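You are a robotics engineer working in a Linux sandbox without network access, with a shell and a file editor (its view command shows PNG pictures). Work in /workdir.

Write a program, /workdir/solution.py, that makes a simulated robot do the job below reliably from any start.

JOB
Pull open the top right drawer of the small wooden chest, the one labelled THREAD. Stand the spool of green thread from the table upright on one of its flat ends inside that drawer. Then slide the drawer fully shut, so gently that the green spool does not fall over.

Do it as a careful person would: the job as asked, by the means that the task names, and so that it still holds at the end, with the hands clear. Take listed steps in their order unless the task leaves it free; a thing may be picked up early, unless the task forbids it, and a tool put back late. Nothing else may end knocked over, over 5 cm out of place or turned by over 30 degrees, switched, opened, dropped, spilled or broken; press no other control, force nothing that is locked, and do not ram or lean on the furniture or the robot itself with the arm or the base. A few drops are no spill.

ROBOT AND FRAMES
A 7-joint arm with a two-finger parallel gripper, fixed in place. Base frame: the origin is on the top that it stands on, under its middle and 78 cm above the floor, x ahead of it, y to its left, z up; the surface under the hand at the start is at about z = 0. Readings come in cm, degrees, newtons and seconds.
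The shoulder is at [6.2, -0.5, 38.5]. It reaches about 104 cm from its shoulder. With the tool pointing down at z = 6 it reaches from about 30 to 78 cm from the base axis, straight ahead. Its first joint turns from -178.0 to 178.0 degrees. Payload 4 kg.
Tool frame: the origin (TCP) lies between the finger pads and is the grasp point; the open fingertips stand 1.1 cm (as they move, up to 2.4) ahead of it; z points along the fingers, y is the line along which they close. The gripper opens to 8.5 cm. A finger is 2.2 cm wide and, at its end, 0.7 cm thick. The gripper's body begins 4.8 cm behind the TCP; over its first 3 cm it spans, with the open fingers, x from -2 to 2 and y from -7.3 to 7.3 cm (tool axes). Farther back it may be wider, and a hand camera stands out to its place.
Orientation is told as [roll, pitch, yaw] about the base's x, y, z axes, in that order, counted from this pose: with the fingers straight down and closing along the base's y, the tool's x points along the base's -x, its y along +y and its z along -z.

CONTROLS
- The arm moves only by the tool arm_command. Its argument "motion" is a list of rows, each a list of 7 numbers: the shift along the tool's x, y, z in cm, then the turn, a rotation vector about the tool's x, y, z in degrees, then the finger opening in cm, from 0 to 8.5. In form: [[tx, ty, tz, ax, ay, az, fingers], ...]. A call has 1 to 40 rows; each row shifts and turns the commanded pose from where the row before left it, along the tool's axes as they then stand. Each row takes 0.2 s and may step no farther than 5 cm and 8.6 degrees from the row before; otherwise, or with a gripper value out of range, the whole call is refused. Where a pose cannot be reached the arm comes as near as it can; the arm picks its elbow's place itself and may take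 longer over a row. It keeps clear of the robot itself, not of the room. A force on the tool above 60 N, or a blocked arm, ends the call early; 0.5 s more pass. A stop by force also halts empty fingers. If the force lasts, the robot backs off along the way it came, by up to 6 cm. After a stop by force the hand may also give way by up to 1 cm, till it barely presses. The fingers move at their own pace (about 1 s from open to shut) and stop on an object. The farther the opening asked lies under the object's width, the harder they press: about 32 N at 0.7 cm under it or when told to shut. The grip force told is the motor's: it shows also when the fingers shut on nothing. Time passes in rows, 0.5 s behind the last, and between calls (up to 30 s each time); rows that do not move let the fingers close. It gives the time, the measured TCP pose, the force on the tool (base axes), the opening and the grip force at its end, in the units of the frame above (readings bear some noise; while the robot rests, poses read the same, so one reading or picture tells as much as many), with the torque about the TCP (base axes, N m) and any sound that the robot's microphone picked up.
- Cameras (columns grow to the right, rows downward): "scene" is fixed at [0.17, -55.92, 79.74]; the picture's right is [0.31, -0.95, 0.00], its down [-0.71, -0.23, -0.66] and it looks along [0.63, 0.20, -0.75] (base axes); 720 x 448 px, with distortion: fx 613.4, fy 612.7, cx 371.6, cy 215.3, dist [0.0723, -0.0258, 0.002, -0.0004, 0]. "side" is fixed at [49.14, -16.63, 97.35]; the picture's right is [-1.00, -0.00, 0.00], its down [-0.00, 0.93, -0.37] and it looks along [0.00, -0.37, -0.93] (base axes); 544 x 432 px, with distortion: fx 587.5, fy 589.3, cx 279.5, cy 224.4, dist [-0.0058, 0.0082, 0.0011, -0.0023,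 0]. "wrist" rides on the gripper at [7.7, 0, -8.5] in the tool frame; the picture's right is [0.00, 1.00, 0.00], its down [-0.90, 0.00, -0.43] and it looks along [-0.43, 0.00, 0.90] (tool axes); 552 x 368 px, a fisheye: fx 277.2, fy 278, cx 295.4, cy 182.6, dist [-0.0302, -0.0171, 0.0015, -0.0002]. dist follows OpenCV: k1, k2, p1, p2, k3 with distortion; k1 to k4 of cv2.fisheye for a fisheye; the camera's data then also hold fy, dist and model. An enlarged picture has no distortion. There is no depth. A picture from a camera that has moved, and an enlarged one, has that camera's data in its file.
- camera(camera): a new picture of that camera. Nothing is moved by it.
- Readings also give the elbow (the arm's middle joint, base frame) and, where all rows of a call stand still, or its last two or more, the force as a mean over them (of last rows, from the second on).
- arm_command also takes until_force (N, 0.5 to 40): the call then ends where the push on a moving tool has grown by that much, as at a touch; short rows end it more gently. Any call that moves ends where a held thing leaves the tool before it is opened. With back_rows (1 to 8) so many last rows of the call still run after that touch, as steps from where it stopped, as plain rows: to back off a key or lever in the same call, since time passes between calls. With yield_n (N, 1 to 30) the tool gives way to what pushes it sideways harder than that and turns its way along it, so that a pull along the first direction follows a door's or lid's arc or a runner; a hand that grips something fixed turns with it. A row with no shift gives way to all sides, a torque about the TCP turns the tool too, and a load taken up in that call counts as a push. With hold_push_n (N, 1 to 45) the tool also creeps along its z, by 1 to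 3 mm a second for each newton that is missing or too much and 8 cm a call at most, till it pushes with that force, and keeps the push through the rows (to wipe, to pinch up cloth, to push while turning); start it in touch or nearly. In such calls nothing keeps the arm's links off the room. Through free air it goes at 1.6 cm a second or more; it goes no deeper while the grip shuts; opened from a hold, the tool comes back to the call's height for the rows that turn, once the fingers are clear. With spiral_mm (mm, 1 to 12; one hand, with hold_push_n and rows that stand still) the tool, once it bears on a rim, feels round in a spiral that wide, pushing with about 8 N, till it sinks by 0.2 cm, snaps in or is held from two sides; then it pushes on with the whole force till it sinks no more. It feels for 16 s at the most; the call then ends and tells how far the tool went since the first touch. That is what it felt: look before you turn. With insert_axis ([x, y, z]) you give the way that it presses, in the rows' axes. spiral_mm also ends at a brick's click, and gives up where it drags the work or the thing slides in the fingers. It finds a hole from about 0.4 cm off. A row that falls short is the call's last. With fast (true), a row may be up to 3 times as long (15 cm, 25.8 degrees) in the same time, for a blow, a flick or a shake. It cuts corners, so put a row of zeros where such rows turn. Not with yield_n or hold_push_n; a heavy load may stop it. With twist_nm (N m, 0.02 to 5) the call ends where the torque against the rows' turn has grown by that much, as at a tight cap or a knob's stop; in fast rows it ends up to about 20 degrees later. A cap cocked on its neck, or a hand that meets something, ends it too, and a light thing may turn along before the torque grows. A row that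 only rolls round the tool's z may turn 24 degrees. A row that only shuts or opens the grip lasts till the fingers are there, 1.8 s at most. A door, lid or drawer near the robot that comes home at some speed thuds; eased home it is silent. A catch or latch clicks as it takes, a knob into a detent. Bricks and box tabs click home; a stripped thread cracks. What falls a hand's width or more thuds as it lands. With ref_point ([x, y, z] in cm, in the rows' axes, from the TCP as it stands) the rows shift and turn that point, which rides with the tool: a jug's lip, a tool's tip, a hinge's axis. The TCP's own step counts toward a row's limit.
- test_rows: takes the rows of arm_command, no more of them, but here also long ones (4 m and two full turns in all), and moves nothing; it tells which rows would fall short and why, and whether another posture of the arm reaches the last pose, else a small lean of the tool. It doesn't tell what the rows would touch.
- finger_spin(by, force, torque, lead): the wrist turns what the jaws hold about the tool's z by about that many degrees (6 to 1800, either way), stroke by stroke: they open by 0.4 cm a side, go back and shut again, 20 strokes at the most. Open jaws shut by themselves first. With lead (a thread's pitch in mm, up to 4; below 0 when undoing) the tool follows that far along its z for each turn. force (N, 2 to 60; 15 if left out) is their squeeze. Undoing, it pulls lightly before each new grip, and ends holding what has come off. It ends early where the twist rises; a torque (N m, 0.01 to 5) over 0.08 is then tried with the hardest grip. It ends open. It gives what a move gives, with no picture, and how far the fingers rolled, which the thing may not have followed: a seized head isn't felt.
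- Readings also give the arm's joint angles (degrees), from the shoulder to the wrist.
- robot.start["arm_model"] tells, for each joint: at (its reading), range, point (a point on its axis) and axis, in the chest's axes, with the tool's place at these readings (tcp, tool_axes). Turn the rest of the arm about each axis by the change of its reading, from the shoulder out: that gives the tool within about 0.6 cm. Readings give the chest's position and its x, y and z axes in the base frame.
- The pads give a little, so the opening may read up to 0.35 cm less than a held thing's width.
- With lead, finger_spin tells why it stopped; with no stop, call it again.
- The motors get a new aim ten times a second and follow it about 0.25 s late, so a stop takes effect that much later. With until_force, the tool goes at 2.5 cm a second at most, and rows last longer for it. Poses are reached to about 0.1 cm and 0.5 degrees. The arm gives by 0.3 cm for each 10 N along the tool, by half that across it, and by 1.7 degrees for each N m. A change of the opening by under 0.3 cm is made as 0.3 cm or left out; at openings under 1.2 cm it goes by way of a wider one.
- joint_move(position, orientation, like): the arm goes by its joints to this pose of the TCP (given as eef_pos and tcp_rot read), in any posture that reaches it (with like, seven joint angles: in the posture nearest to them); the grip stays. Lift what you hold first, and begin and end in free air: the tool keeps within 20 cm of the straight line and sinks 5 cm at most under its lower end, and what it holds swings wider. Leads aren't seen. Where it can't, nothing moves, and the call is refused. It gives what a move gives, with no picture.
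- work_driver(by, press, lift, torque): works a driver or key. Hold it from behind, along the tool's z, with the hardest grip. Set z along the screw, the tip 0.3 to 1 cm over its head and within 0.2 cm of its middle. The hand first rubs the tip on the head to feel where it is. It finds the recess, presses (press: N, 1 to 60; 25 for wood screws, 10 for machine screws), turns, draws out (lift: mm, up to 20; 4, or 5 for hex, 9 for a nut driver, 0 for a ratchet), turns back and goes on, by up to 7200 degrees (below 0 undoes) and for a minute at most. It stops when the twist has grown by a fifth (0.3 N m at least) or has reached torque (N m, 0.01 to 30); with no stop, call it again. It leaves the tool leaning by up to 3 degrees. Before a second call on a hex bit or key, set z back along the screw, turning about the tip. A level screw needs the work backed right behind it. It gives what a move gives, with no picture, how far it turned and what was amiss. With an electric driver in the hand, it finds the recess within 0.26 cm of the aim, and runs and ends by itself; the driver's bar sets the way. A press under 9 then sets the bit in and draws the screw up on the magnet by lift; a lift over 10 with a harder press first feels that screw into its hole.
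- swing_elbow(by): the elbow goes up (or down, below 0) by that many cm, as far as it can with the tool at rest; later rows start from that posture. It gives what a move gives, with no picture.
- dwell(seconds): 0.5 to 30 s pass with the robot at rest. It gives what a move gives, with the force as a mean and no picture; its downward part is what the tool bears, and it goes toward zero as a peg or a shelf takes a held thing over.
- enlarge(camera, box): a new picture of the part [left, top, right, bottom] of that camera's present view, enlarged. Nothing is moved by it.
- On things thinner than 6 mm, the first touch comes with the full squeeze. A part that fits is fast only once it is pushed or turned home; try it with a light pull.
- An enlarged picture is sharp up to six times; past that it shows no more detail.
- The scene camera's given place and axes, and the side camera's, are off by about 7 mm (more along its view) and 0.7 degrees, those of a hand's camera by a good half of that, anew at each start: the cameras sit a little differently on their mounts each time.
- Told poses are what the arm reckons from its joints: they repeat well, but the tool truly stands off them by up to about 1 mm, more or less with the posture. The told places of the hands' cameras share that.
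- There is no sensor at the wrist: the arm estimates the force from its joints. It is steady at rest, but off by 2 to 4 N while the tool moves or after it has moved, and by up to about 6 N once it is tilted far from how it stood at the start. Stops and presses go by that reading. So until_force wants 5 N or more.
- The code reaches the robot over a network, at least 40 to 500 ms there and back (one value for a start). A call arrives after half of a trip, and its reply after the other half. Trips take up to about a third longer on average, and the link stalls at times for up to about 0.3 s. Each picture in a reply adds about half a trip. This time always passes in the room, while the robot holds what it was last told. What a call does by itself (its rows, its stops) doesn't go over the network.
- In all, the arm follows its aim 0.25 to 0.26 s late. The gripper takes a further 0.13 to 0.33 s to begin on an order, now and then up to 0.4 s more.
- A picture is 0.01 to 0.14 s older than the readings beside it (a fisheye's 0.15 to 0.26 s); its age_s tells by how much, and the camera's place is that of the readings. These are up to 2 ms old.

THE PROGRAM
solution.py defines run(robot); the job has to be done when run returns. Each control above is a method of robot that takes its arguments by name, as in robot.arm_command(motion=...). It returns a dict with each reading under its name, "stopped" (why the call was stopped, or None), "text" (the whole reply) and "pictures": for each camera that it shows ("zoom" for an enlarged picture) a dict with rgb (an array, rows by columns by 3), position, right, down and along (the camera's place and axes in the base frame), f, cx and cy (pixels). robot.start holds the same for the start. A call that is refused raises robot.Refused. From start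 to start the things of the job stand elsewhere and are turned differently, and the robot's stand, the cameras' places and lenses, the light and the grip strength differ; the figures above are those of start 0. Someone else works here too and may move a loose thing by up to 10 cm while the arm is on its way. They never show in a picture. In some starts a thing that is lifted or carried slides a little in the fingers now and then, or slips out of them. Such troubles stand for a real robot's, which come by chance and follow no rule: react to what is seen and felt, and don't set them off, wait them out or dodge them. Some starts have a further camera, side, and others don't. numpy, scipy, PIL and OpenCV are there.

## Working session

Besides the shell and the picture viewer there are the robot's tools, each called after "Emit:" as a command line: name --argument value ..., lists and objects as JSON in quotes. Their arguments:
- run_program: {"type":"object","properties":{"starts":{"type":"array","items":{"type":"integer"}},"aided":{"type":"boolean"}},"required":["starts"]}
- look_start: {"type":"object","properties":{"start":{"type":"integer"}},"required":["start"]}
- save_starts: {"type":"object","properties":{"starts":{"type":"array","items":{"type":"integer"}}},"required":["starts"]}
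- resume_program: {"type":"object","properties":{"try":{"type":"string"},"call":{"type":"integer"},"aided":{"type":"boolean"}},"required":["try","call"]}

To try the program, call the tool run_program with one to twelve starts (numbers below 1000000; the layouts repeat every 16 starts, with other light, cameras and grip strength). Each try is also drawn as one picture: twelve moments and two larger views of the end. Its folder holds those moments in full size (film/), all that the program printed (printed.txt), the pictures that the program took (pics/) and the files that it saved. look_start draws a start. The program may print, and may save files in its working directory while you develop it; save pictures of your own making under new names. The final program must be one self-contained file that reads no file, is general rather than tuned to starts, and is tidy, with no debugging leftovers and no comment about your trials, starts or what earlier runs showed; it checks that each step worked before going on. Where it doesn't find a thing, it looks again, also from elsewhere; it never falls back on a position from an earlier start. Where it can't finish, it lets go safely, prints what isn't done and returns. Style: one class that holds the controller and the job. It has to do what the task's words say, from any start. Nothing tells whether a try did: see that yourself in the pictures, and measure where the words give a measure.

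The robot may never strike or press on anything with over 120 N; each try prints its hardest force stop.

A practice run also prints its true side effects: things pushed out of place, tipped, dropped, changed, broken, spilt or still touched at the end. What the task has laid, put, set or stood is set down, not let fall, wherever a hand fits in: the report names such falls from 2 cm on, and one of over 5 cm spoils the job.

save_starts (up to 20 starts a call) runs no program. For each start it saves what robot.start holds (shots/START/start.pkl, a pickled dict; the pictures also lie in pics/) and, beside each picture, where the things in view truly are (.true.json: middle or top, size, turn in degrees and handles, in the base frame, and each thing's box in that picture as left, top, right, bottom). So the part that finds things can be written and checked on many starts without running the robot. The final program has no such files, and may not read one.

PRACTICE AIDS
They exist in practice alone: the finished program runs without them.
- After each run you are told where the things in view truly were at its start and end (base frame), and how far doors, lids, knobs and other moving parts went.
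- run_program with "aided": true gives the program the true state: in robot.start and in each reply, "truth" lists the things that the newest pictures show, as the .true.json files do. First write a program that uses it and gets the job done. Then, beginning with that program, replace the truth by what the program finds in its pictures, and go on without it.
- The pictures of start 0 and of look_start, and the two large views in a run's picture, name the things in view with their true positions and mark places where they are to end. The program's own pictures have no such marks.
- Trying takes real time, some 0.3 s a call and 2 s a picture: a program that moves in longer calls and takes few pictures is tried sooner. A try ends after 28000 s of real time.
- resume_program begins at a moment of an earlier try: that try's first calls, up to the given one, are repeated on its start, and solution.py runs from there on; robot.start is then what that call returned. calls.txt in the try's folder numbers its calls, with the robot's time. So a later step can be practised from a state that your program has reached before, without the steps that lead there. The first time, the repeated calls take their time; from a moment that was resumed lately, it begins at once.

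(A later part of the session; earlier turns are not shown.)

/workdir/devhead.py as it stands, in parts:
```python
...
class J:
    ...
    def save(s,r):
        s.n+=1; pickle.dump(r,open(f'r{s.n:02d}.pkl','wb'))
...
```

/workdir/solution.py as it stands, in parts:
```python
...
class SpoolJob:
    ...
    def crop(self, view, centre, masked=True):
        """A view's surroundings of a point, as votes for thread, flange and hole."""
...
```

Emit:
run_program --starts '[2000,2002,2004,2005,2007,2009,2011,2012,2013,2015]'

```text
start 2000: the program ran to its end; ended at 241 s after 104 calls; force stops 0; side effects: none; picture: runs/024_start2000/film.png
truly, at the start (base frame, cm): thread drawer middle [52.7, -64.6, 9.1], slid to 0.0 (shut 0.0, open 10.5); thread spool middle [64.3, -51.2, 2.2], turned 76.0 degrees; thread spool middle [65.0, -8.0, 2.2], turned 180.0 degrees; blank black card middle [48.5, -21.5, 0.0], its own corners [[52.4, -18.0, 0.0], [44.2, -18.4, 0.0], [44.6, -25.0, 0.0], [52.8, -24.6, 0.0]], 100% lying open; blank cream card middle [60.0, -21.5, 0.0], its own corners [[64.7, -18.5, 0.0], [55.7, -17.9, 0.0], [55.3, -24.5, 0.0], [64.2, -25.1, 0.0]], 100% lying open; kraft gift tag middle [71.5, -21.0, 0.0], its own corners [[74.1, -18.5, 0.0], [67.1, -19.0, 0.0], [67.5, -23.6, 0.0], [74.4, -23.1, 0.0]], 100% lying open; thank you stamp middle [36.9, -25.0, 0.8], turned 180.0 degrees; love stamp middle [37.7, -26.8, 0.8], turned 180.0 degrees; sage ink lid middle [48.5, -32.0, 1.3], turned -175.0 degrees; coral ink lid middle [60.0, -32.0, 1.3], turned 176.0 degrees; sage ink pad middle [48.5, -32.0, 0.8], turned -175.0 degrees; coral ink pad middle [60.0, -32.0, 0.8], turned 176.0 degrees; second dandelion stamp middle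 [33.8, -28.0, 0.8], turned 180.0 degrees; clear stamp sheet middle [36.7, -30.8, 0.6], turned -156.0 degrees; wish stamp middle [40.1, -32.6, 0.8], turned 180.0 degrees; big dandelion stamp middle [31.9, -27.9, 0.8], turned 180.0 degrees
truly, at the end (base frame, cm): thread drawer middle [52.7, -64.6, 9.1], slid to -0.0 (shut 0.0, open 10.5); thread spool middle [52.7, -64.5, 9.9], turned -67.0 degrees; glue stick middle [60.0, -42.0, 4.9], turned 180.0 degrees; ink blending tool middle [53.0, -41.5, 3.4], turned 180.0 degrees; clips drawer middle [65.5, -64.6, 9.1], slid to 0.0 (shut 0.0, open 10.5); spare drawer middle [52.7, -64.6, 2.5], slid to 0.0 (shut 0.0, open 10.5); tags drawer middle [65.5, -64.6, 2.5], slid to 0.0 (shut 0.0, open 10.5); spare gift tag middle [62.9, -66.4, 1.1], its own corners [[60.6, -63.6, 1.1], [60.6, -70.6, 1.1], [65.2, -70.6, 1.1], [65.2, -63.6, 1.1]], 100% lying open; sage ink lid middle [48.5, -32.0, 1.3], turned -175.0 degrees; coral ink lid middle [60.0, -32.0, 1.3], turned 176.0 degrees; sage ink pad middle [48.5, -32.0, 0.8], turned -175.0 degrees; coral ink pad middle [60.0, -32.0, 0.8], turned 176.0 degrees; white card layer middle [31.9, -47.9, 0.6], its own corners [[35.2, -39.7, 0.7], [24.8, -42.6, 0.6], [28.5, -56.1, 0.6], [38.9, -53.2, 0.6]], 100% lying open; pen pot middle [36.5, -69.5, 4.9], turned 180.0 degrees; wish stamp middle [40.1, -32.6, 0.8], turned 180.0 degrees; buttons drawer middle [78.3, -64.6, 9.1], slid to 0.0 (shut 0.0, open 10.5)
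truly, parts that move: thread drawer slides from 0 (shut) to 105 (open) mm: 0 at the start, 0 to 95.7 on the way, -0 at the end; clips drawer slides from 0 (shut) to 105 (open) mm: 0 at the start, 0 to 0 on the way, 0 at the end; tags drawer slides from 0 (shut) to 105 (open) mm: 0 at the start, 0 to 0 on the way, 0 at the end; buttons drawer slides from 0 (shut) to 105 (open) mm: 0 at the start, 0 to 0 on the way, 0 at the end; spare drawer slides from 0 (shut) to 105 (open) mm: 0 at the start, 0 to 0 on the way, 0 at the end; erasers drawer slides from 0 (shut) to 105 (open) mm: 0 at the start, 0 to 0 on the way, 0 at the end; peg jaw turns from 0 (shut) to 9 (open) degrees: -0 at the start, -0 to -0 on the way, -0 at the end
The green spool stands in the THREAD drawer, and the drawer is shut.

start 2002: the program ran to its end; ended at 227 s after 103 calls; force stops 0; side effects: none; picture: runs/024_start2002/film.png
truly, at the start (base frame, cm): thread drawer middle [-4.9, -79.4, 9.1], slid to 0.0 (shut 0.0, open 10.5); thread spool middle [12.5, -77.9, 2.2], turned -172.0 degrees; blank black card middle [22.6, -46.0, 0.0], its own corners [[27.9, -46.3, 0.0], [21.8, -40.8, 0.0], [17.4, -45.7, 0.0], [23.5, -51.2, 0.0]], 100% lying open; thread spool middle [43.8, -48.1, 2.2], turned 135.0 degrees; thank you stamp middle [12.0, -40.3, 0.8], turned 135.0 degrees; blank cream card middle [30.8, -54.1, 0.0], its own corners [[36.2, -55.3, 0.0], [30.3, -48.5, 0.0], [25.3, -52.9, 0.0], [31.2, -59.7, 0.0]], 100% lying open; love stamp middle [11.3, -42.1, 0.8], turned 135.0 degrees; hello stamp middle [10.8, -44.5, 0.8], turned 135.0 degrees; sage ink lid middle [15.2, -53.4, 1.3], turned 140.0 degrees; sage ink pad middle [15.2, -53.4, 0.8], turned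 140.0 degrees; second dandelion stamp middle [7.7, -40.1, 0.8], turned 135.0 degrees; wish stamp middle [8.9, -47.8, 0.8], turned 135.0 degrees; clear stamp sheet middle [7.7, -44.2, 0.6], turned 159.0 degrees; big dandelion stamp middle [6.4, -38.7, 0.8], turned 135.0 degrees; coral ink lid middle [23.3, -61.5, 1.3], turned 131.0 degrees; coral ink pad middle [23.3, -61.5, 0.8], turned 131.0 degrees
truly, at the end (base frame, cm): thread drawer middle [-4.9, -79.4, 9.1], slid to 0.0 (shut 0.0, open 10.5); thread spool middle [-4.2, -78.8, 9.9], turned 151.0 degrees; clips drawer middle [4.2, -88.4, 9.1], slid to 0.0 (shut 0.0, open 10.5); glue stick middle [16.3, -68.6, 4.9], turned 135.0 degrees; spare drawer middle [-4.9, -79.4, 2.5], slid to 0.0 (shut 0.0, open 10.5); ink blending tool middle [11.7, -63.3, 3.4], turned 135.0 degrees; tags drawer middle [4.2, -88.4, 2.5], slid to 0.0 (shut 0.0, open 10.5); spare gift tag middle [4.7, -91.6, 1.1], its own corners [[5.1, -88.0, 1.1], [0.1, -92.9, 1.1], [3.4, -96.2, 1.1], [8.3, -91.2, 1.1]], 100% lying open; pen pot middle [-19.8, -71.4, 4.9], turned 135.0 degrees; sage ink lid middle [15.2, -53.4, 1.3], turned 140.0 degrees; buttons drawer middle [13.2, -97.5, 9.1], slid to 0.0 (shut 0.0, open 10.5); white card layer middle [-7.8, -52.9, 0.6], its own corners [[0.4, -49.5, 0.7], [-9.0, -44.1, 0.6], [-15.9, -56.3, 0.6], [-6.6, -61.6, 0.6]], 100% lying open; coral ink lid middle [23.3, -61.5, 1.3], turned 131.0 degrees; sage ink pad middle [15.2, -53.4, 0.8], turned 140.0 degrees; coral ink pad middle [23.3, -61.5, 0.8], turned 131.0 degrees; large ivory card sheet middle [21.0, -87.2, 0.0], its own corners [[33.6, -89.9, 0.0], [18.3, -74.6, 0.0], [8.4, -84.5, 0.0], [23.7, -99.8, 0.0]], 100% lying open
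truly, parts that move: thread drawer slides from 0 (shut) to 105 (open) mm: 0 at the start, 0 to 98.2 on the way, 0 at the end; clips drawer slides from 0 (shut) to 105 (open) mm: 0 at the start, 0 to 0 on the way, 0 at the end; tags drawer slides from 0 (shut) to 105 (open) mm: 0 at the start, 0 to 0 on the way, 0 at the end; buttons drawer slides from 0 (shut) to 105 (open) mm: 0 at the start, 0 to 0 on the way, 0 at the end; spare drawer slides from 0 (shut) to 105 (open) mm: 0 at the start, 0 to 0 on the way, 0 at the end; erasers drawer slides from 0 (shut) to 105 (open) mm: 0 at the start, 0 to 0 on the way, 0 at the end; peg jaw turns from 0 (shut) to 9 (open) degrees: -0 at the start, -0 to -0 on the way, -0 at the end; peg jaw turns from 0 (shut) to 9 (open) degrees: -0 at the start, -0 to -0 on the way, -0 at the end
The green spool stands in the THREAD drawer, and the drawer is shut.

start 2004: the program ran to its end; ended at 248 s after 124 calls; force stops 0; side effects: none; picture: runs/024_start2004/film.png
truly, at the start (base frame, cm): thread drawer middle [47.7, -59.6, 9.1], slid to 0.0 (shut 0.0, open 10.5); thread spool middle [52.3, -43.4, 2.2], turned -166.0 degrees; thread spool middle [60.0, -3.0, 2.2], turned 180.0 degrees; blank cream card middle [55.0, -16.5, 0.0], its own corners [[59.7, -13.5, 0.0], [50.7, -12.9, 0.0], [50.3, -19.5, 0.0], [59.3, -20.1, 0.0]], 100% lying open; blank black card middle [43.5, -16.5, 0.0], its own corners [[47.4, -13.0, 0.0], [39.2, -13.4, 0.0], [39.6, -20.0, 0.0], [47.8, -19.6, 0.0]], 100% lying open; kraft gift tag middle [66.5, -16.0, 0.0], its own corners [[69.1, -13.5, 0.0], [62.1, -14.0, 0.0], [62.5, -18.6, 0.0], [69.4, -18.1, 0.0]], 100% lying open; coral ink lid middle [55.0, -27.0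, 1.3], turned 176.0 degrees; coral ink pad middle [55.0, -27.0, 0.8], turned 176.0 degrees; thanks wood stamp middle [66.0, -25.5, 1.3], turned -174.0 degrees; sage ink lid middle [43.5, -27.0, 1.3], turned -175.0 degrees; sage ink pad middle [43.5, -27.0, 0.8], turned -175.0 degrees; thank you stamp middle [31.9, -20.0, 0.8], turned 180.0 degrees; white gift tag middle [77.5, -16.0, 0.0], its own corners [[80.5, -14.0, 0.0], [73.5, -13.4, 0.0], [73.1, -18.0, 0.0], [80.1, -18.6, 0.0]], 100% lying open; love stamp middle [32.7, -21.8, 0.8], turned 180.0 degrees; hello stamp middle [34.1, -23.9, 0.8], turned 180.0 degrees; glue stick middle [55.0, -37.0, 4.9], turned 180.0 degrees
truly, at the end (base frame, cm): thread drawer middle [47.7, -59.6, 9.1], slid to -0.0 (shut 0.0, open 10.5); thread spool middle [48.8, -59.5, 9.9], turned -134.0 degrees; glue stick middle [55.0, -37.0, 4.9], turned 180.0 degrees; ink blending tool middle [48.0, -36.5, 3.4], turned 180.0 degrees; clips drawer middle [60.5, -59.6, 9.1], slid to 0.0 (shut 0.0, open 10.5); spare drawer middle [47.7, -59.6, 2.5], slid to 0.0 (shut 0.0, open 10.5); tags drawer middle [60.5, -59.6, 2.5], slid to 0.0 (shut 0.0, open 10.5); sage ink lid middle [43.5, -27.0, 1.3], turned -175.0 degrees; coral ink lid middle [55.0, -27.0, 1.3], turned 176.0 degrees; sage ink pad middle [43.5, -27.0, 0.8], turned -175.0 degrees; coral ink pad middle [55.0, -27.0, 0.8], turned 176.0 degrees; white card layer middle [26.9, -42.9, 0.6], its own corners [[30.2, -34.7, 0.7], [19.8, -37.6, 0.6], [23.5, -51.1, 0.6], [33.9, -48.2, 0.6]], 100% lying open; pen pot middle [31.5, -64.5, 4.9], turned 180.0 degrees; wish stamp middle [35.1, -27.6, 0.8], turned 180.0 degrees; buttons drawer middle [73.3, -59.6, 9.1], slid to 0.0 (shut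 0.0, open 10.5); marker pen middle [70.0, -36.6, 0.9], turned 175.0 degrees
truly, parts that move: thread drawer slides from 0 (shut) to 105 (open) mm: 0 at the start, 0 to 99 on the way, -0 at the end; clips drawer slides from 0 (shut) to 105 (open) mm: 0 at the start, 0 to 0 on the way, 0 at the end; spare drawer slides from 0 (shut) to 105 (open) mm: 0 at the start, 0 to 0 on the way, 0 at the end; tags drawer slides from 0 (shut) to 105 (open) mm: 0 at the start, 0 to 0 on the way, 0 at the end; buttons drawer slides from 0 (shut) to 105 (open) mm: 0 at the start, 0 to 0 on the way, 0 at the end; peg jaw turns from 0 (shut) to 9 (open) degrees: -0 at the start, -0 to -0 on the way, -0 at the end; peg jaw turns from 0 (shut) to 9 (open) degrees: -0 at the start, -0 to -0 on the way, -0 at the end; peg jaw turns from 0 (shut) to 9 (open) degrees: -0 at the start, -0 to -0 on the way, -0 at the end
The green spool stands in the THREAD drawer, and the drawer is shut.

start 2005: the program ran to its end; ended at 248 s after 108 calls; force stops 0; side effects: none; picture: runs/024_start2005/film.png
truly, at the start (base frame, cm): thread drawer middle [-4.9, -79.4, 9.1], slid to 0.0 (shut 0.0, open 10.5); thread spool middle [13.4, -75.4, 2.2], turned 118.0 degrees; thread drawer top [-6.2, -80.7, 7.7], turned 135.0 degrees; sage ink lid middle [15.2, -53.4, 1.3], turned 140.0 degrees; sage ink pad middle [15.2, -53.4, 0.8], turned 140.0 degrees; ink blending tool middle [11.7, -63.3, 3.4], turned 135.0 degrees; wish stamp middle [8.9, -47.8, 0.8], turned 135.0 degrees; coral ink lid middle [23.3, -61.5, 1.3], turned 131.0 degrees; blank black card middle [22.6, -46.0, 0.0], its own corners [[27.9, -46.3, 0.0], [21.8, -40.8, 0.0], [17.4, -45.7, 0.0], [23.5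, -51.2, 0.0]], 100% lying open; glue stick middle [16.3, -68.6, 4.9], turned 135.0 degrees; love stamp middle [11.3, -42.1, 0.8], turned 135.0 degrees; coral ink pad middle [23.3, -61.5, 0.8], turned 131.0 degrees; clear stamp sheet middle [7.7, -44.2, 0.6], turned 159.0 degrees; thank you stamp middle [12.0, -40.3, 0.8], turned 135.0 degrees; second dandelion stamp middle [7.7, -40.1, 0.8], turned 135.0 degrees; blank cream card middle [30.8, -54.1, 0.0], its own corners [[36.2, -55.3, 0.0], [30.3, -48.5, 0.0], [25.3, -52.9, 0.0], [31.2, -59.7, 0.0]], 100% lying open
truly, at the end (base frame, cm): thread drawer middle [-4.9, -79.4, 9.1], slid to -0.0 (shut 0.0, open 10.5); thread spool middle [-4.3, -78.8, 9.9], turned 51.0 degrees; glue stick middle [16.3, -68.6, 4.9], turned 135.0 degrees; ink blending tool middle [11.7, -63.3, 3.4], turned 135.0 degrees; sage ink lid middle [15.2, -53.4, 1.3], turned 140.0 degrees; coral ink lid middle [23.3, -61.5, 1.3], turned 131.0 degrees; sage ink pad middle [15.2, -53.4, 0.8], turned 140.0 degrees; clips drawer middle [4.2, -88.4, 9.1], slid to 0.0 (shut 0.0, open 10.5); coral ink pad middle [23.3, -61.5, 0.8], turned 131.0 degrees; spare drawer middle [-4.9, -79.4, 2.5], slid to 0.0 (shut 0.0, open 10.5); wish stamp middle [8.9, -47.8, 0.8], turned 135.0 degrees; white card layer middle [-7.8, -52.9, 0.6], its own corners [[0.4, -49.5, 0.7], [-9.0, -44.1, 0.6], [-15.9, -56.3, 0.6], [-6.6, -61.6, 0.6]], 100% lying open; tags drawer middle [4.2, -88.4, 2.5], slid to 0.0 (shut 0.0, open 10.5); clear stamp sheet middle [7.7, -44.2, 0.6], turned 159.0 degrees; marker pen middle [27.2, -78.9, 0.9], turned 130.0 degrees; thanks wood stamp middle [32.2, -68.2, 1.3], turned 141.0 degrees
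truly, parts that move: thread drawer slides from 0 (shut) to 105 (open) mm: 0 at the start, 0 to 99.1 on the way, -0 at the end; clips drawer slides from 0 (shut) to 105 (open) mm: 0 at the start, 0 to 0 on the way, 0 at the end; tags drawer slides from 0 (shut) to 105 (open) mm: 0 at the start, 0 to 0 on the way, 0 at the end; spare drawer slides from 0 (shut) to 105 (open) mm: 0 at the start, 0 to 0 on the way, 0 at the end; buttons drawer slides from 0 (shut) to 105 (open) mm: 0 at the start, 0 to 0 on the way, 0 at the end; peg jaw turns from 0 (shut) to 9 (open) degrees: -0 at the start, -0 to -0 on the way, -0 at the end; peg jaw turns from 0 (shut) to 9 (open) degrees: -0 at the start, -0 to -0 on the way, -0 at the end; peg jaw turns from 0 (shut) to 9 (open) degrees: -0 at the start, -0 to -0 on the way, -0 at the end
The green spool stands in the THREAD drawer, and the drawer is shut.

start 2007: the program ran to its end; ended at 239 s after 122 calls; force stops 0; side effects: none; picture: runs/024_start2007/film.png
truly, at the start (base frame, cm): thread drawer middle [-4.9, -86.5, 9.1], slid to 0.0 (shut 0.0, open 10.5); thread spool middle [-0.4, -71.1, 2.2], turned 11.0 degrees; thread drawer top [-6.2, -87.8, 7.7], turned 135.0 degrees; right clip middle [-23.1, -31.3, 3.6], turned to 96.0 degrees (shut 0.0, open 95.0); champagne powder tub middle [-18.2, -33.2, 2.7], turned 158.0 degrees; left clip middle [-13.4, -35.1, 4.2], turned to 62.0 degrees (shut 0.0, open 95.0); champagne tub lid middle [-27.2, -20.3, 1.2], turned 151.0 degrees; buttons tub left clip middle [-41.0, -50.9, 4.1], turned to -0.0 degrees (shut 0.0, open 95.0); black birthday card middle [-21.9, -46.0, 0.6], its own corners [[-17.2, -43.8, 0.6], [-25.1, -41.9, 0.6], [-26.7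, -48.3, 0.6], [-18.7, -50.2, 0.6]], 100% lying open; spare tub left clip middle [-50.9, -41.0, 4.1], turned to -0.0 degrees (shut 0.0, open 95.0); buttons tub lid middle [-43.8, -53.7, 3.9], turned -135.0 degrees; spare tub lid middle [-53.7, -43.8, 3.9], turned -135.0 degrees; buttons clip tub middle [-43.8, -53.7, 2.1], turned -135.0 degrees; spare clip tub middle [-53.7, -43.8, 2.1], turned -135.0 degrees; buttons tub right clip middle [-46.7, -56.6, 4.1], turned to -0.0 degrees (shut 0.0, open 95.0); black ink lid middle [-51.6, -18.4, 1.3], turned 132.0 degrees
truly, at the end (base frame, cm): thread drawer middle [-4.9, -86.5, 9.1], slid to -0.0 (shut 0.0, open 10.5); thread spool middle [-4.0, -85.6, 9.9], turned 7.0 degrees; glue stick middle [16.3, -75.7, 4.9], turned 135.0 degrees; clips drawer middle [4.2, -95.5, 9.1], slid to 0.0 (shut 0.0, open 10.5); ink blending tool middle [11.7, -70.4, 3.4], turned 135.0 degrees; spare drawer middle [-4.9, -86.5, 2.5], slid to 0.0 (shut 0.0, open 10.5); tags drawer middle [4.2, -95.5, 2.5], slid to 0.0 (shut 0.0, open 10.5); spare gift tag middle [1.1, -95.0, 1.1], its own corners [[1.4, -91.4, 1.1], [-3.5, -96.3, 1.1], [-0.3, -99.6, 1.1], [4.7, -94.6, 1.1]], 100% lying open; sage ink lid middle [15.2, -60.5, 1.3], turned 140.0 degrees; pen pot middle [-19.8, -78.5, 4.9], turned 135.0 degrees; spare gift tag middle [4.7, -98.6, 1.1], its own corners [[5.1, -95.0, 1.1], [0.1, -100.0, 1.1], [3.4, -103.2, 1.1], [8.3, -98.3, 1.1]], 100% lying open; coral ink lid middle [23.3, -68.6, 1.3], turned 131.0 degrees; sage ink pad middle [15.2, -60.5, 0.8], turned 140.0 degrees; white card layer middle [-7.8, -59.9, 0.6], its own corners [[0.4, -56.5, 0.7], [-9.0, -51.2, 0.6], [-15.9, -63.4, 0.6], [-6.6, -68.7, 0.6]], 100% lying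 open; coral ink pad middle [23.3, -68.6, 0.8], turned 131.0 degrees; buttons drawer middle [13.2, -104.6, 9.1], slid to 0.0 (shut 0.0, open 10.5)
truly, parts that move: thread drawer slides from 0 (shut) to 105 (open) mm: 0 at the start, 0 to 100.2 on the way, -0 at the end; right clip turns from 0 (shut) to 95 (open) degrees: 96 at the start, 96 to 96 on the way, 96 at the end; left clip turns from 0 (shut) to 95 (open) degrees: 62 at the start, 62 to 62 on the way, 62 at the end; buttons tub left clip turns from 0 (shut) to 95 (open) degrees: -0 at the start, -0 to -0 on the way, -0 at the end; spare tub left clip turns from 0 (shut) to 95 (open) degrees: -0 at the start, -0 to -0 on the way, -0 at the end; buttons tub right clip turns from 0 (shut) to 95 (open) degrees: -0 at the start, -0 to -0 on the way, -0 at the end; spare drawer slides from 0 (shut) to 105 (open) mm: 0 at the start, 0 to 0 on the way, 0 at the end; clips drawer slides from 0 (shut) to 105 (open) mm: 0 at the start, 0 to 0 on the way, 0 at the end
The green spool stands in the THREAD drawer, and the drawer is shut.

start 2009: the program ran to its end; ended at 169 s after 72 calls; force stops 0; side effects: none; picture: runs/024_start2009/film.png
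truly, at the start (base frame, cm): thread drawer middle [52.7, -64.6, 9.1], slid to 0.0 (shut 0.0, open 10.5); thread spool middle [42.0, -52.7, 2.2], turned 27.0 degrees; right clip middle [0.8, -38.4, 3.6], turned to 96.0 degrees (shut 0.0, open 95.0); champagne powder tub middle [5.6, -36.4, 2.7], turned -157.0 degrees; left clip middle [10.3, -34.3, 4.2], turned to 62.0 degrees (shut 0.0, open 95.0); black birthday card middle [12.0, -48.1, 0.6], its own corners [[13.8, -43.1, 0.6], [6.8, -47.4, 0.6], [10.2, -53.0, 0.6], [17.2, -48.7, 0.6]], 100% lying open; champagne tub lid middle [-9.9, -33.6, 1.2], turned -165.0 degrees; buttons tub left clip middle [2.0, -65.0, 4.1], turned to -0.0 degrees (shut 0.0, open 95.0); spare tub left clip middle [-12.0, -64.9, 4.1], turned to -0.0 degrees (shut 0.0, open 95.0); buttons tub lid middle [2.0, -69.0, 3.9], turned -90.0 degrees; buttons clip tub middle [2.0, -69.0, 2.1], turned -90.0 degrees; spare tub lid middle [-12.0, -69.0, 3.9], turned -90.0 degrees; buttons tub right clip middle [2.0, -73.0, 4.1], turned to -0.0 degrees (shut 0.0, open 95.0); spare clip tub middle [-12.0, -69.0, 2.1], turned -90.0 degrees; flower mug sticker middle [26.8, -39.2, 0.8], turned 180.0 degrees; spare tub right clip middle [-12.0, -73.0, 4.1], turned to -0.0 degrees (shut 0.0, open 95.0)
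truly, at the end (base frame, cm): thread drawer middle [52.7, -64.6, 9.1], slid to 0.02 (shut 0.0, open 10.5); thread spool middle [52.6, -64.6, 9.9], turned -27.0 degrees; glue stick middle [60.0, -42.0, 4.9], turned 180.0 degrees; ink blending tool middle [53.0, -41.5, 3.4], turned 180.0 degrees; clips drawer middle [65.5, -64.6, 9.1], slid to 0.0 (shut 0.0, open 10.5); spare drawer middle [52.7, -64.6, 2.5], slid to 0.0 (shut 0.0, open 10.5); tags drawer middle [65.5, -64.6, 2.5], slid to 0.0 (shut 0.0, open 10.5); sage ink lid middle [48.5, -32.0, 1.3], turned -175.0 degrees; coral ink lid middle [60.0, -32.0, 1.3], turned 176.0 degrees; sage ink pad middle [48.5, -32.0, 0.8], turned -175.0 degrees; coral ink pad middle [60.0, -32.0, 0.8], turned 176.0 degrees; white card layer middle [31.9, -47.9, 0.6], its own corners [[35.2, -39.7, 0.7], [24.8, -42.6, 0.6], [28.5, -56.1, 0.6], [38.9, -53.2, 0.6]], 100% lying open; pen pot middle [36.5, -69.5, 4.9], turned 180.0 degrees; wish stamp middle [40.1, -32.6, 0.8], turned 180.0 degrees; buttons drawer middle [78.3, -64.6, 9.1], slid to 0.0 (shut 0.0, open 10.5); marker pen middle [75.0, -41.6, 0.9], turned 175.0 degrees
truly, parts that move: thread drawer slides from 0 (shut) to 105 (open) mm: 0 at the start, 0 to 99.5 on the way, 0.2 at the end; right clip turns from 0 (shut) to 95 (open) degrees: 96 at the start, 96 to 96 on the way, 96 at the end; left clip turns from 0 (shut) to 95 (open) degrees: 62 at the start, 62 to 62 on the way, 62 at the end; buttons tub left clip turns from 0 (shut) to 95 (open) degrees: -0 at the start, -0 to -0 on the way, -0 at the end; spare tub left clip turns from 0 (shut) to 95 (open) degrees: -0 at the start, -0 to -0 on the way, -0 at the end; buttons tub right clip turns from 0 (shut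) to 95 (open) degrees: -0 at the start, -0 to -0 on the way, -0 at the end; spare tub right clip turns from 0 (shut) to 95 (open) degrees: -0 at the start, -0 to -0 on the way, -0 at the end; clips drawer slides from 0 (shut) to 105 (open) mm: 0 at the start, 0 to 0 on the way, 0 at the end
The green spool stands in the THREAD drawer, and the drawer is shut.

start 2011: the program ran to its end; ended at 162 s after 78 calls; force stops 0; side effects: none; picture: runs/024_start2011/film.png
truly, at the start (base frame, cm): thread drawer middle [-1.3, -82.9, 9.1], slid to 0.0 (shut 0.0, open 10.5); thread spool middle [4.6, -64.1, 2.2], turned -56.0 degrees; puffball stamp middle [7.0, -47.0, 0.8], turned 135.0 degrees; second dandelion stamp middle [11.2, -43.7, 0.8], turned 135.0 degrees; big dandelion stamp middle [9.9, -42.3, 0.8], turned 135.0 degrees; clear stamp sheet middle [11.2, -47.7, 0.6], turned 159.0 degrees; flower mug sticker middle [-1.7, -46.7, 0.8], turned 135.0 degrees; wish stamp middle [12.4, -51.4, 0.8], turned 135.0 degrees; floral paper panel middle [-2.6, -49.6, 0.7], its own corners [[5.5, -47.5, 0.6], [-2.4, -41.3, 0.6], [-10.6, -51.8, 0.7], [-2.8, -58.0, 0.7]], 100% lying open; green dandelion panel middle [-2.8, -49.6, 0.7], its own corners [[3.8, -47.8, 0.7], [-2.0, -42.8, 0.7], [-9.4, -51.5, 0.7], [-3.6, -56.5, 0.7]], 100% lying open; hello stamp middle [14.3, -48.0, 0.8], turned 135.0 degrees; love stamp middle [14.8, -45.7, 0.8], turned 135.0 degrees; thank you stamp middle [15.5, -43.8, 0.8], turned 135.0 degrees; white card layer middle [-4.3, -56.4, 0.6], its own corners [[3.9, -53.0, 0.7], [-5.5, -47.7, 0.6], [-12.4, -59.8, 0.6], [-3.0, -65.2, 0.6]], 100% lying open; sage ink lid middle [18.7, -56.9, 1.3], turned 140.0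 degrees; sage ink pad middle [18.7, -56.9, 0.8], turned 140.0 degrees
truly, at the end (base frame, cm): thread drawer middle [-1.3, -82.9, 9.1], slid to -0.0 (shut 0.0, open 10.5); thread spool middle [-0.4, -83.7, 9.9], turned -24.0 degrees; glue stick middle [19.8, -72.1, 4.9], turned 135.0 degrees; ink blending tool middle [15.2, -66.8, 3.4], turned 135.0 degrees; sage ink lid middle [18.7, -56.9, 1.3], turned 140.0 degrees; coral ink lid middle [26.9, -65.1, 1.3], turned 131.0 degrees; sage ink pad middle [18.7, -56.9, 0.8], turned 140.0 degrees; clips drawer middle [7.7, -92.0, 9.1], slid to 0.0 (shut 0.0, open 10.5); coral ink pad middle [26.9, -65.1, 0.8], turned 131.0 degrees; spare drawer middle [-1.3, -82.9, 2.5], slid to 0.0 (shut 0.0, open 10.5); wish stamp middle [12.4, -51.4, 0.8], turned 135.0 degrees; tags drawer middle [7.7, -92.0, 2.5], slid to 0.0 (shut 0.0, open 10.5); white card layer middle [-4.3, -56.4, 0.6], its own corners [[3.9, -53.0, 0.7], [-5.5, -47.7, 0.6], [-12.4, -59.8, 0.6], [-3.0, -65.2, 0.6]], 100% lying open; hello stamp middle [14.3, -48.0, 0.8], turned 135.0 degrees; clear stamp sheet middle [11.2, -47.7, 0.6], turned 159.0 degrees; marker pen middle [30.7, -82.4, 0.9], turned 130.0 degrees
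truly, parts that move: thread drawer slides from 0 (shut) to 105 (open) mm: 0 at the start, 0 to 99.9 on the way, -0 at the end; clips drawer slides from 0 (shut) to 105 (open) mm: 0 at the start, 0 to 0 on the way, 0 at the end; spare drawer slides from 0 (shut) to 105 (open) mm: 0 at the start, 0 to 0 on the way, 0 at the end; tags drawer slides from 0 (shut) to 105 (open) mm: 0 at the start, 0 to 0 on the way, 0 at the end; buttons drawer slides from 0 (shut) to 105 (open) mm: 0 at the start, 0 to 0 on the way, 0 at the end
The green spool stands in the THREAD drawer, and the drawer is shut.

start 2012: the program ran to its end; ended at 166 s after 76 calls; force stops 0; side effects: none; picture: runs/024_start2012/film.png
truly, at the start (base frame, cm): thread drawer middle [-1.3, -82.9, 9.1], slid to 0.0 (shut 0.0, open 10.5); thread spool middle [-1.3, -69.1, 2.2], turned 165.0 degrees; thread drawer top [-2.6, -84.2, 7.7], turned 135.0 degrees; right clip middle [-19.5, -27.8, 3.6], turned to 96.0 degrees (shut 0.0, open 95.0); buttons tub left clip middle [-37.4, -47.3, 4.1], turned to -0.0 degrees (shut 0.0, open 95.0); champagne powder tub middle [-14.6, -29.7, 2.7], turned 158.0 degrees; black birthday card middle [-18.4, -42.5, 0.6], its own corners [[-13.6, -40.3, 0.6], [-21.6, -38.3, 0.6], [-23.2, -44.7, 0.6], [-15.2, -46.7, 0.6]], 100% lying open; left clip middle [-9.9, -31.6, 4.2], turned to 62.0 degrees (shut 0.0, open 95.0); buttons tub lid middle [-40.3, -50.2, 3.9], turned -135.0 degrees; spare tub left clip middle [-47.3, -37.4, 4.1], turned to -0.0 degrees (shut 0.0, open 95.0); buttons clip tub middle [-40.3, -50.2, 2.1], turned -135.0 degrees; buttons tub right clip middle [-43.2, -53.1, 4.1], turned to -0.0 degrees (shut 0.0, open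 95.0); spare tub lid middle [-50.2, -40.3, 3.9], turned -135.0 degrees; champagne tub lid middle [-23.6, -16.8, 1.2], turned 151.0 degrees; spare clip tub middle [-50.2, -40.3, 2.1], turned -135.0 degrees; spare tub right clip middle [-53.1, -43.2, 4.1], turned to -0.0 degrees (shut 0.0, open 95.0)
truly, at the end (base frame, cm): thread drawer middle [-1.3, -82.9, 9.1], slid to -0.0 (shut 0.0, open 10.5); thread spool middle [-1.3, -82.7, 9.9], turned 111.0 degrees; thread drawer top [-2.6, -84.2, 7.7], turned 135.0 degrees; clips drawer middle [7.7, -92.0, 9.1], slid to 0.0 (shut 0.0, open 10.5); glue stick middle [19.8, -72.1, 4.9], turned 135.0 degrees; spare drawer middle [-1.3, -82.9, 2.5], slid to 0.0 (shut 0.0, open 10.5); ink blending tool middle [15.2, -66.8, 3.4], turned 135.0 degrees; tags drawer middle [7.7, -92.0, 2.5], slid to 0.0 (shut 0.0, open 10.5); spare gift tag middle [4.6, -91.4, 1.1], its own corners [[4.9, -87.8, 1.1], [0.0, -92.8, 1.1], [3.3, -96.0, 1.1], [8.2, -91.1, 1.1]], 100% lying open; pen pot middle [-16.3, -75.0, 4.9], turned 135.0 degrees; spare gift tag middle [8.3, -95.1, 1.1], its own corners [[8.6, -91.5, 1.1], [3.7, -96.4, 1.1], [6.9, -99.7, 1.1], [11.9, -94.8, 1.1]], 100% lying open; sage ink lid middle [18.7, -56.9, 1.3], turned 140.0 degrees; white card layer middle [-4.3, -56.4, 0.6], its own corners [[3.9, -53.0, 0.7], [-5.5, -47.7, 0.6], [-12.4, -59.8, 0.6], [-3.0, -65.2, 0.6]], 100% lying open; buttons drawer middle [16.8, -101.0, 9.1], slid to 0.0 (shut 0.0, open 10.5); coral ink lid middle [26.9, -65.1, 1.3], turned 131.0 degrees; sage ink pad middle [18.7, -56.9, 0.8], turned 140.0 degrees
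truly, parts that move: thread drawer slides from 0 (shut) to 105 (open) mm: 0 at the start, 0 to 98.9 on the way, -0 at the end; right clip turns from 0 (shut) to 95 (open) degrees: 96 at the start, 96 to 96 on the way, 96 at the end; buttons tub left clip turns from 0 (shut) to 95 (open) degrees: -0 at the start, -0 to -0 on the way, -0 at the end; left clip turns from 0 (shut) to 95 (open) degrees: 62 at the start, 62 to 62 on the way, 62 at the end; spare tub left clip turns from 0 (shut) to 95 (open) degrees: -0 at the start, -0 to -0 on the way, -0 at the end; buttons tub right clip turns from 0 (shut) to 95 (open) degrees: -0 at the start, -0 to -0 on the way, -0 at the end; spare tub right clip turns from 0 (shut) to 95 (open) degrees: -0 at the start, -0 to -0 on the way, -0 at the end; clips drawer slides from 0 (shut) to 105 (open) mm: 0 at the start, 0 to 0 on the way, 0 at the end
The green spool stands in the THREAD drawer, and the drawer is shut.

start 2013: the program ran to its end; ended at 261 s after 105 calls; force stops 0; side effects: none; picture: runs/024_start2013/film.png
truly, at the start (base frame, cm): thread drawer middle [47.7, -59.6, 9.1], slid to 0.0 (shut 0.0, open 10.5); thread spool middle [52.0, -41.4, 2.2], turned 95.0 degrees; black birthday card middle [7.0, -43.1, 0.6], its own corners [[8.8, -38.1, 0.6], [1.8, -42.4, 0.6], [5.2, -48.0, 0.6], [12.2, -43.7, 0.6]], 100% lying open; left clip middle [5.3, -29.3, 4.2], turned to 62.0 degrees (shut 0.0, open 95.0); buttons tub left clip middle [-3.0, -60.0, 4.1], turned to -0.0 degrees (shut 0.0, open 95.0); green dandelion panel middle [23.1, -37.1, 0.7], its own corners [[26.5, -31.1, 0.7], [18.8, -31.7, 0.7], [19.7, -43.1, 0.7], [27.4, -42.5, 0.7]], 100% lying open; floral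 paper panel middle [23.3, -36.9, 0.7], its own corners [[27.5, -29.7, 0.6], [17.5, -30.9, 0.6], [19.1, -44.2, 0.7], [29.0, -43.0, 0.7]], 100% lying open; white card layer middle [26.9, -42.9, 0.6], its own corners [[30.2, -34.7, 0.7], [19.8, -37.6, 0.6], [23.5, -51.1, 0.6], [33.9, -48.2, 0.6]], 100% lying open; flower mug sticker middle [21.8, -34.2, 0.8], turned 180.0 degrees; white tape roll middle [12.0, -63.5, 0.7], turned 180.0 degrees; champagne powder tub middle [0.6, -31.4, 2.7], turned -157.0 degrees; right clip middle [-4.2, -33.4, 3.6], turned to 96.0 degrees (shut 0.0, open 95.0); buttons tub lid middle [-3.0, -64.0, 3.9], turned -90.0 degrees; pink tape roll middle [21.0, -63.5, 0.7], turned 180.0 degrees; buttons clip tub middle [-3.0, -64.0, 2.1], turned -90.0 degrees; buttons tub right clip middle [-3.0, -68.0, 4.1], turned to -0.0 degrees (shut 0.0, open 95.0)
truly, at the end (base frame, cm): thread drawer middle [47.7, -59.6, 9.1], slid to 0.0 (shut 0.0, open 10.5); thread spool middle [47.7, -58.7, 9.9], turned -79.0 degrees; glue stick middle [55.0, -37.0, 4.9], turned 180.0 degrees; ink blending tool middle [48.0, -36.5, 3.4], turned 180.0 degrees; clips drawer middle [60.5, -59.6, 9.1], slid to 0.0 (shut 0.0, open 10.5); spare drawer middle [47.7, -59.6, 2.5], slid to 0.0 (shut 0.0, open 10.5); tags drawer middle [60.5, -59.6, 2.5], slid to 0.0 (shut 0.0, open 10.5); sage ink lid middle [43.5, -27.0, 1.3], turned -175.0 degrees; coral ink lid middle [55.0, -27.0, 1.3], turned 176.0 degrees; sage ink pad middle [43.5, -27.0, 0.8], turned -175.0 degrees; coral ink pad middle [55.0, -27.0, 0.8], turned 176.0 degrees; white card layer middle [26.9, -42.9, 0.6], its own corners [[30.2, -34.7, 0.7], [19.8, -37.6, 0.6], [23.5, -51.1, 0.6], [33.9, -48.2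, 0.6]], 100% lying open; pen pot middle [31.5, -64.5, 4.9], turned 180.0 degrees; wish stamp middle [35.1, -27.6, 0.8], turned 180.0 degrees; buttons drawer middle [73.3, -59.6, 9.1], slid to 0.0 (shut 0.0, open 10.5); marker pen middle [70.0, -36.6, 0.9], turned 175.0 degrees
truly, parts that move: thread drawer slides from 0 (shut) to 105 (open) mm: 0 at the start, 0 to 96.2 on the way, 0 at the end; left clip turns from 0 (shut) to 95 (open) degrees: 62 at the start, 62 to 62 on the way, 62 at the end; buttons tub left clip turns from 0 (shut) to 95 (open) degrees: -0 at the start, -0 to -0 on the way, -0 at the end; right clip turns from 0 (shut) to 95 (open) degrees: 96 at the start, 96 to 96 on the way, 96 at the end; buttons tub right clip turns from 0 (shut) to 95 (open) degrees: -0 at the start, -0 to -0 on the way, -0 at the end; spare drawer slides from 0 (shut) to 105 (open) mm: 0 at the start, 0 to 0 on the way, 0 at the end; clips drawer slides from 0 (shut) to 105 (open) mm: 0 at the start, 0 to 0 on the way, 0 at the end; tags drawer slides from 0 (shut) to 105 (open) mm: 0 at the start, 0 to 0 on the way, 0 at the end
The green spool stands in the THREAD drawer, and the drawer is shut.

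start 2015: the program ran to its end; ended at 239 s after 105 calls; force stops 0; side effects: none; picture: runs/024_start2015/film.png
truly, at the start (base frame, cm): thread drawer middle [59.6, 42.7, 9.1], slid to 0.0 (shut 0.0, open 10.5); thread spool middle [41.7, 52.5, 2.2], turned -116.0 degrees; black birthday card middle [43.1, 2.0, 0.6], its own corners [[38.1, 3.8, 0.6], [42.4, -3.2, 0.6], [48.0, 0.3, 0.6], [43.7, 7.3, 0.6]], 100% lying open; buttons tub left clip middle [60.0, -8.0, 4.1], turned to -0.0 degrees (shut 0.0, open 95.0); white tape roll middle [63.5, 7.0, 0.7], turned -90.0 degrees; buttons tub lid middle [64.0, -8.0, 3.9], turned 0.0 degrees; pink tape roll middle [63.5, 16.0, 0.7], turned -90.0 degrees; buttons tub right clip middle [68.0, -8.0, 4.1], turned to -0.0 degrees (shut 0.0, open 95.0); white card layer middle [42.9, 21.9, 0.6], its own corners [[34.7, 25.2, 0.7], [37.6, 14.8, 0.6], [51.1, 18.5, 0.6], [48.2, 28.9, 0.6]], 100% lying open; left clip middle [29.3, 0.3, 4.2], turned to 62.0 degrees (shut 0.0, open 95.0); buttons clip tub middle [64.0, -8.0, 2.1], turned 0.0 degrees; green dandelion panel middle [37.1, 18.1, 0.7], its own corners [[31.1, 21.5, 0.7], [31.7, 13.9, 0.7], [43.1, 14.7, 0.7], [42.5, 22.4, 0.7]], 100% lying open; floral paper panel middle [36.9, 18.3, 0.7], its own corners [[29.7, 22.5, 0.6], [30.9, 12.5, 0.6], [44.1, 14.1, 0.7], [43.0, 24.0, 0.7]], 100% lying open; flower mug sticker middle [34.2, 16.8, 0.8], turned -90.0 degrees; right clip middle [33.4, -9.2, 3.6], turned to 96.0 degrees (shut 0.0, open 95.0); pen pot middle [64.5, 26.5, 4.9], turned -90.0 degrees
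truly, at the end (base frame, cm): thread drawer middle [59.6, 42.7, 9.1], slid to 0.01 (shut 0.0, open 10.5); thread spool middle [58.7, 42.7, 9.9], turned 83.0 degrees; clips drawer middle [59.6, 55.5, 9.1], slid to 0.0 (shut 0.0, open 10.5); glue stick middle [37.0, 50.0, 4.9], turned -90.0 degrees; spare drawer middle [59.6, 42.7, 2.5], slid to 0.0 (shut 0.0, open 10.5); ink blending tool middle [36.5, 43.0, 3.4], turned -90.0 degrees; tags drawer middle [59.6, 55.5, 2.5], slid to 0.0 (shut 0.0, open 10.5); pen pot middle [64.5, 26.5, 4.9], turned -90.0 degrees; sage ink lid middle [27.0, 38.5, 1.3], turned -85.0 degrees; white card layer middle [42.9, 21.9, 0.6], its own corners [[34.7, 25.2, 0.7], [37.6, 14.8, 0.6], [51.1, 18.5, 0.6], [48.2, 28.9, 0.6]], 100% lying open; buttons drawer middle [59.6, 68.3, 9.1], slid to 0.0 (shut 0.0, open 10.5); coral ink lid middle [27.0, 50.0, 1.3], turned -94.0 degrees; sage ink pad middle [27.0, 38.5, 0.8], turned -85.0 degrees; coral ink pad middle [27.0, 50.0, 0.8], turned -94.0 degrees; wish stamp middle [27.6, 30.1, 0.8], turned -90.0 degrees; large ivory card sheet middle [46.8, 66.5, 0.0], its own corners [[39.8, 77.3, 0.0], [39.8, 55.7, 0.0], [53.8, 55.7, 0.0], [53.8, 77.3, 0.0]], 100% lying open
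truly, parts that move: thread drawer slides from 0 (shut) to 105 (open) mm: 0 at the start, 0 to 99.2 on the way, 0.1 at the end; buttons tub left clip turns from 0 (shut) to 95 (open) degrees: -0 at the start, -0 to -0 on the way, -0 at the end; buttons tub right clip turns from 0 (shut) to 95 (open) degrees: -0 at the start, -0 to -0 on the way, -0 at the end; left clip turns from 0 (shut) to 95 (open) degrees: 62 at the start, 62 to 62 on the way, 62 at the end; right clip turns from 0 (shut) to 95 (open) degrees: 96 at the start, 96 to 96 on the way, 96 at the end; spare drawer slides from 0 (shut) to 105 (open) mm: 0 at the start, 0 to 0 on the way, 0 at the end; clips drawer slides from 0 (shut) to 105 (open) mm: 0 at the start, 0 to 0 on the way, 0 at the end; tags drawer slides from 0 (shut) to 105 (open) mm: 0 at the start, 0 to 0 on the way, 0 at the end
The green spool stands in the THREAD drawer, and the drawer is shut.
```

```bash
cd /workdir && for d in runs/024_start*; do cmp solution.py $d/solution.py && echo "$d same: $(cat $d/printed.txt)"; done; grep -n "pickle\|SCENARIO\|DROP\|log\.append\|[^_.]open(" solution.py; tail -4 solution.py; python3 - <<'E'
from PIL import Image
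ims=[Image.open(f'runs/024_start{s}/film.png').crop((0,0,1280,600)) for s in (2004,2007)]
out=Image.new('RGB',(1280,1200))
for i,im in enumerate(ims): out.paste(im,(0,600*i))
out.save('view/last_two.png')
E
```

```text
runs/024_start2000 same: The green spool stands in the THREAD drawer, and the drawer is shut.
runs/024_start2002 same: The green spool stands in the THREAD drawer, and the drawer is shut.
runs/024_start2004 same: The green spool stands in the THREAD drawer, and the drawer is shut.
runs/024_start2005 same: The green spool stands in the THREAD drawer, and the drawer is shut.
runs/024_start2007 same: The green spool stands in the THREAD drawer, and the drawer is shut.
runs/024_start2009 same: The green spool stands in the THREAD drawer, and the drawer is shut.
runs/024_start2011 same: The green spool stands in the THREAD drawer, and the drawer is shut.
runs/024_start2012 same: The green spool stands in the THREAD drawer, and the drawer is shut.
runs/024_start2013 same: The green spool stands in the THREAD drawer, and the drawer is shut.
runs/024_start2015 same: The green spool stands in the THREAD drawer, and the drawer is shut.


def run(robot):
    SpoolJob(robot).run()
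```

View /workdir/view/last_two.png

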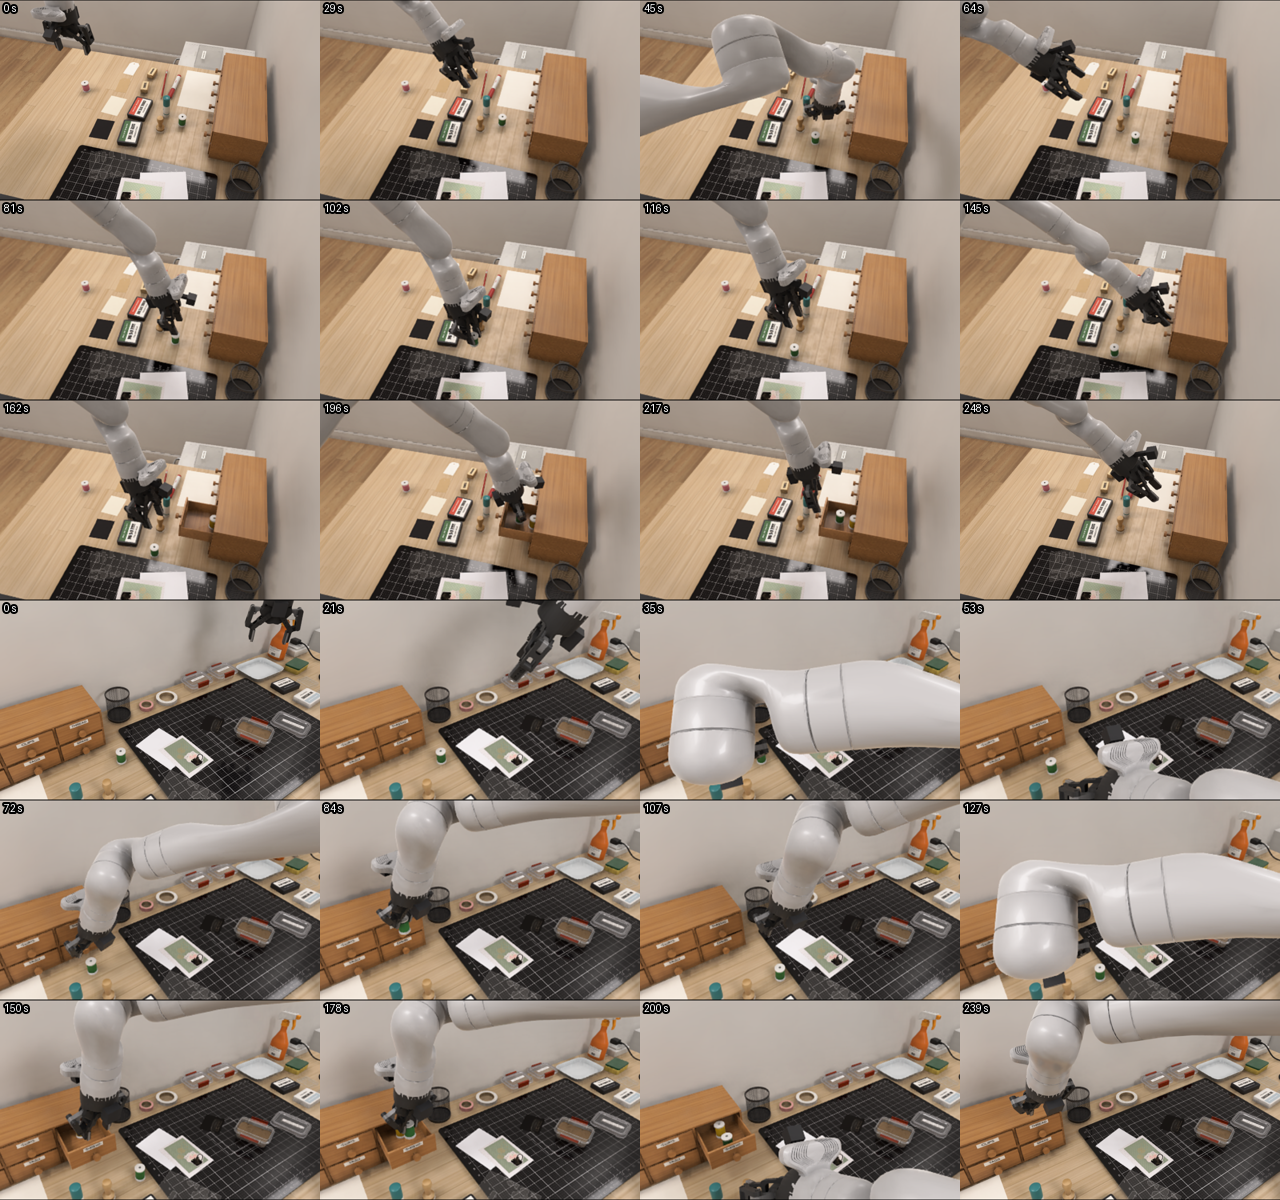

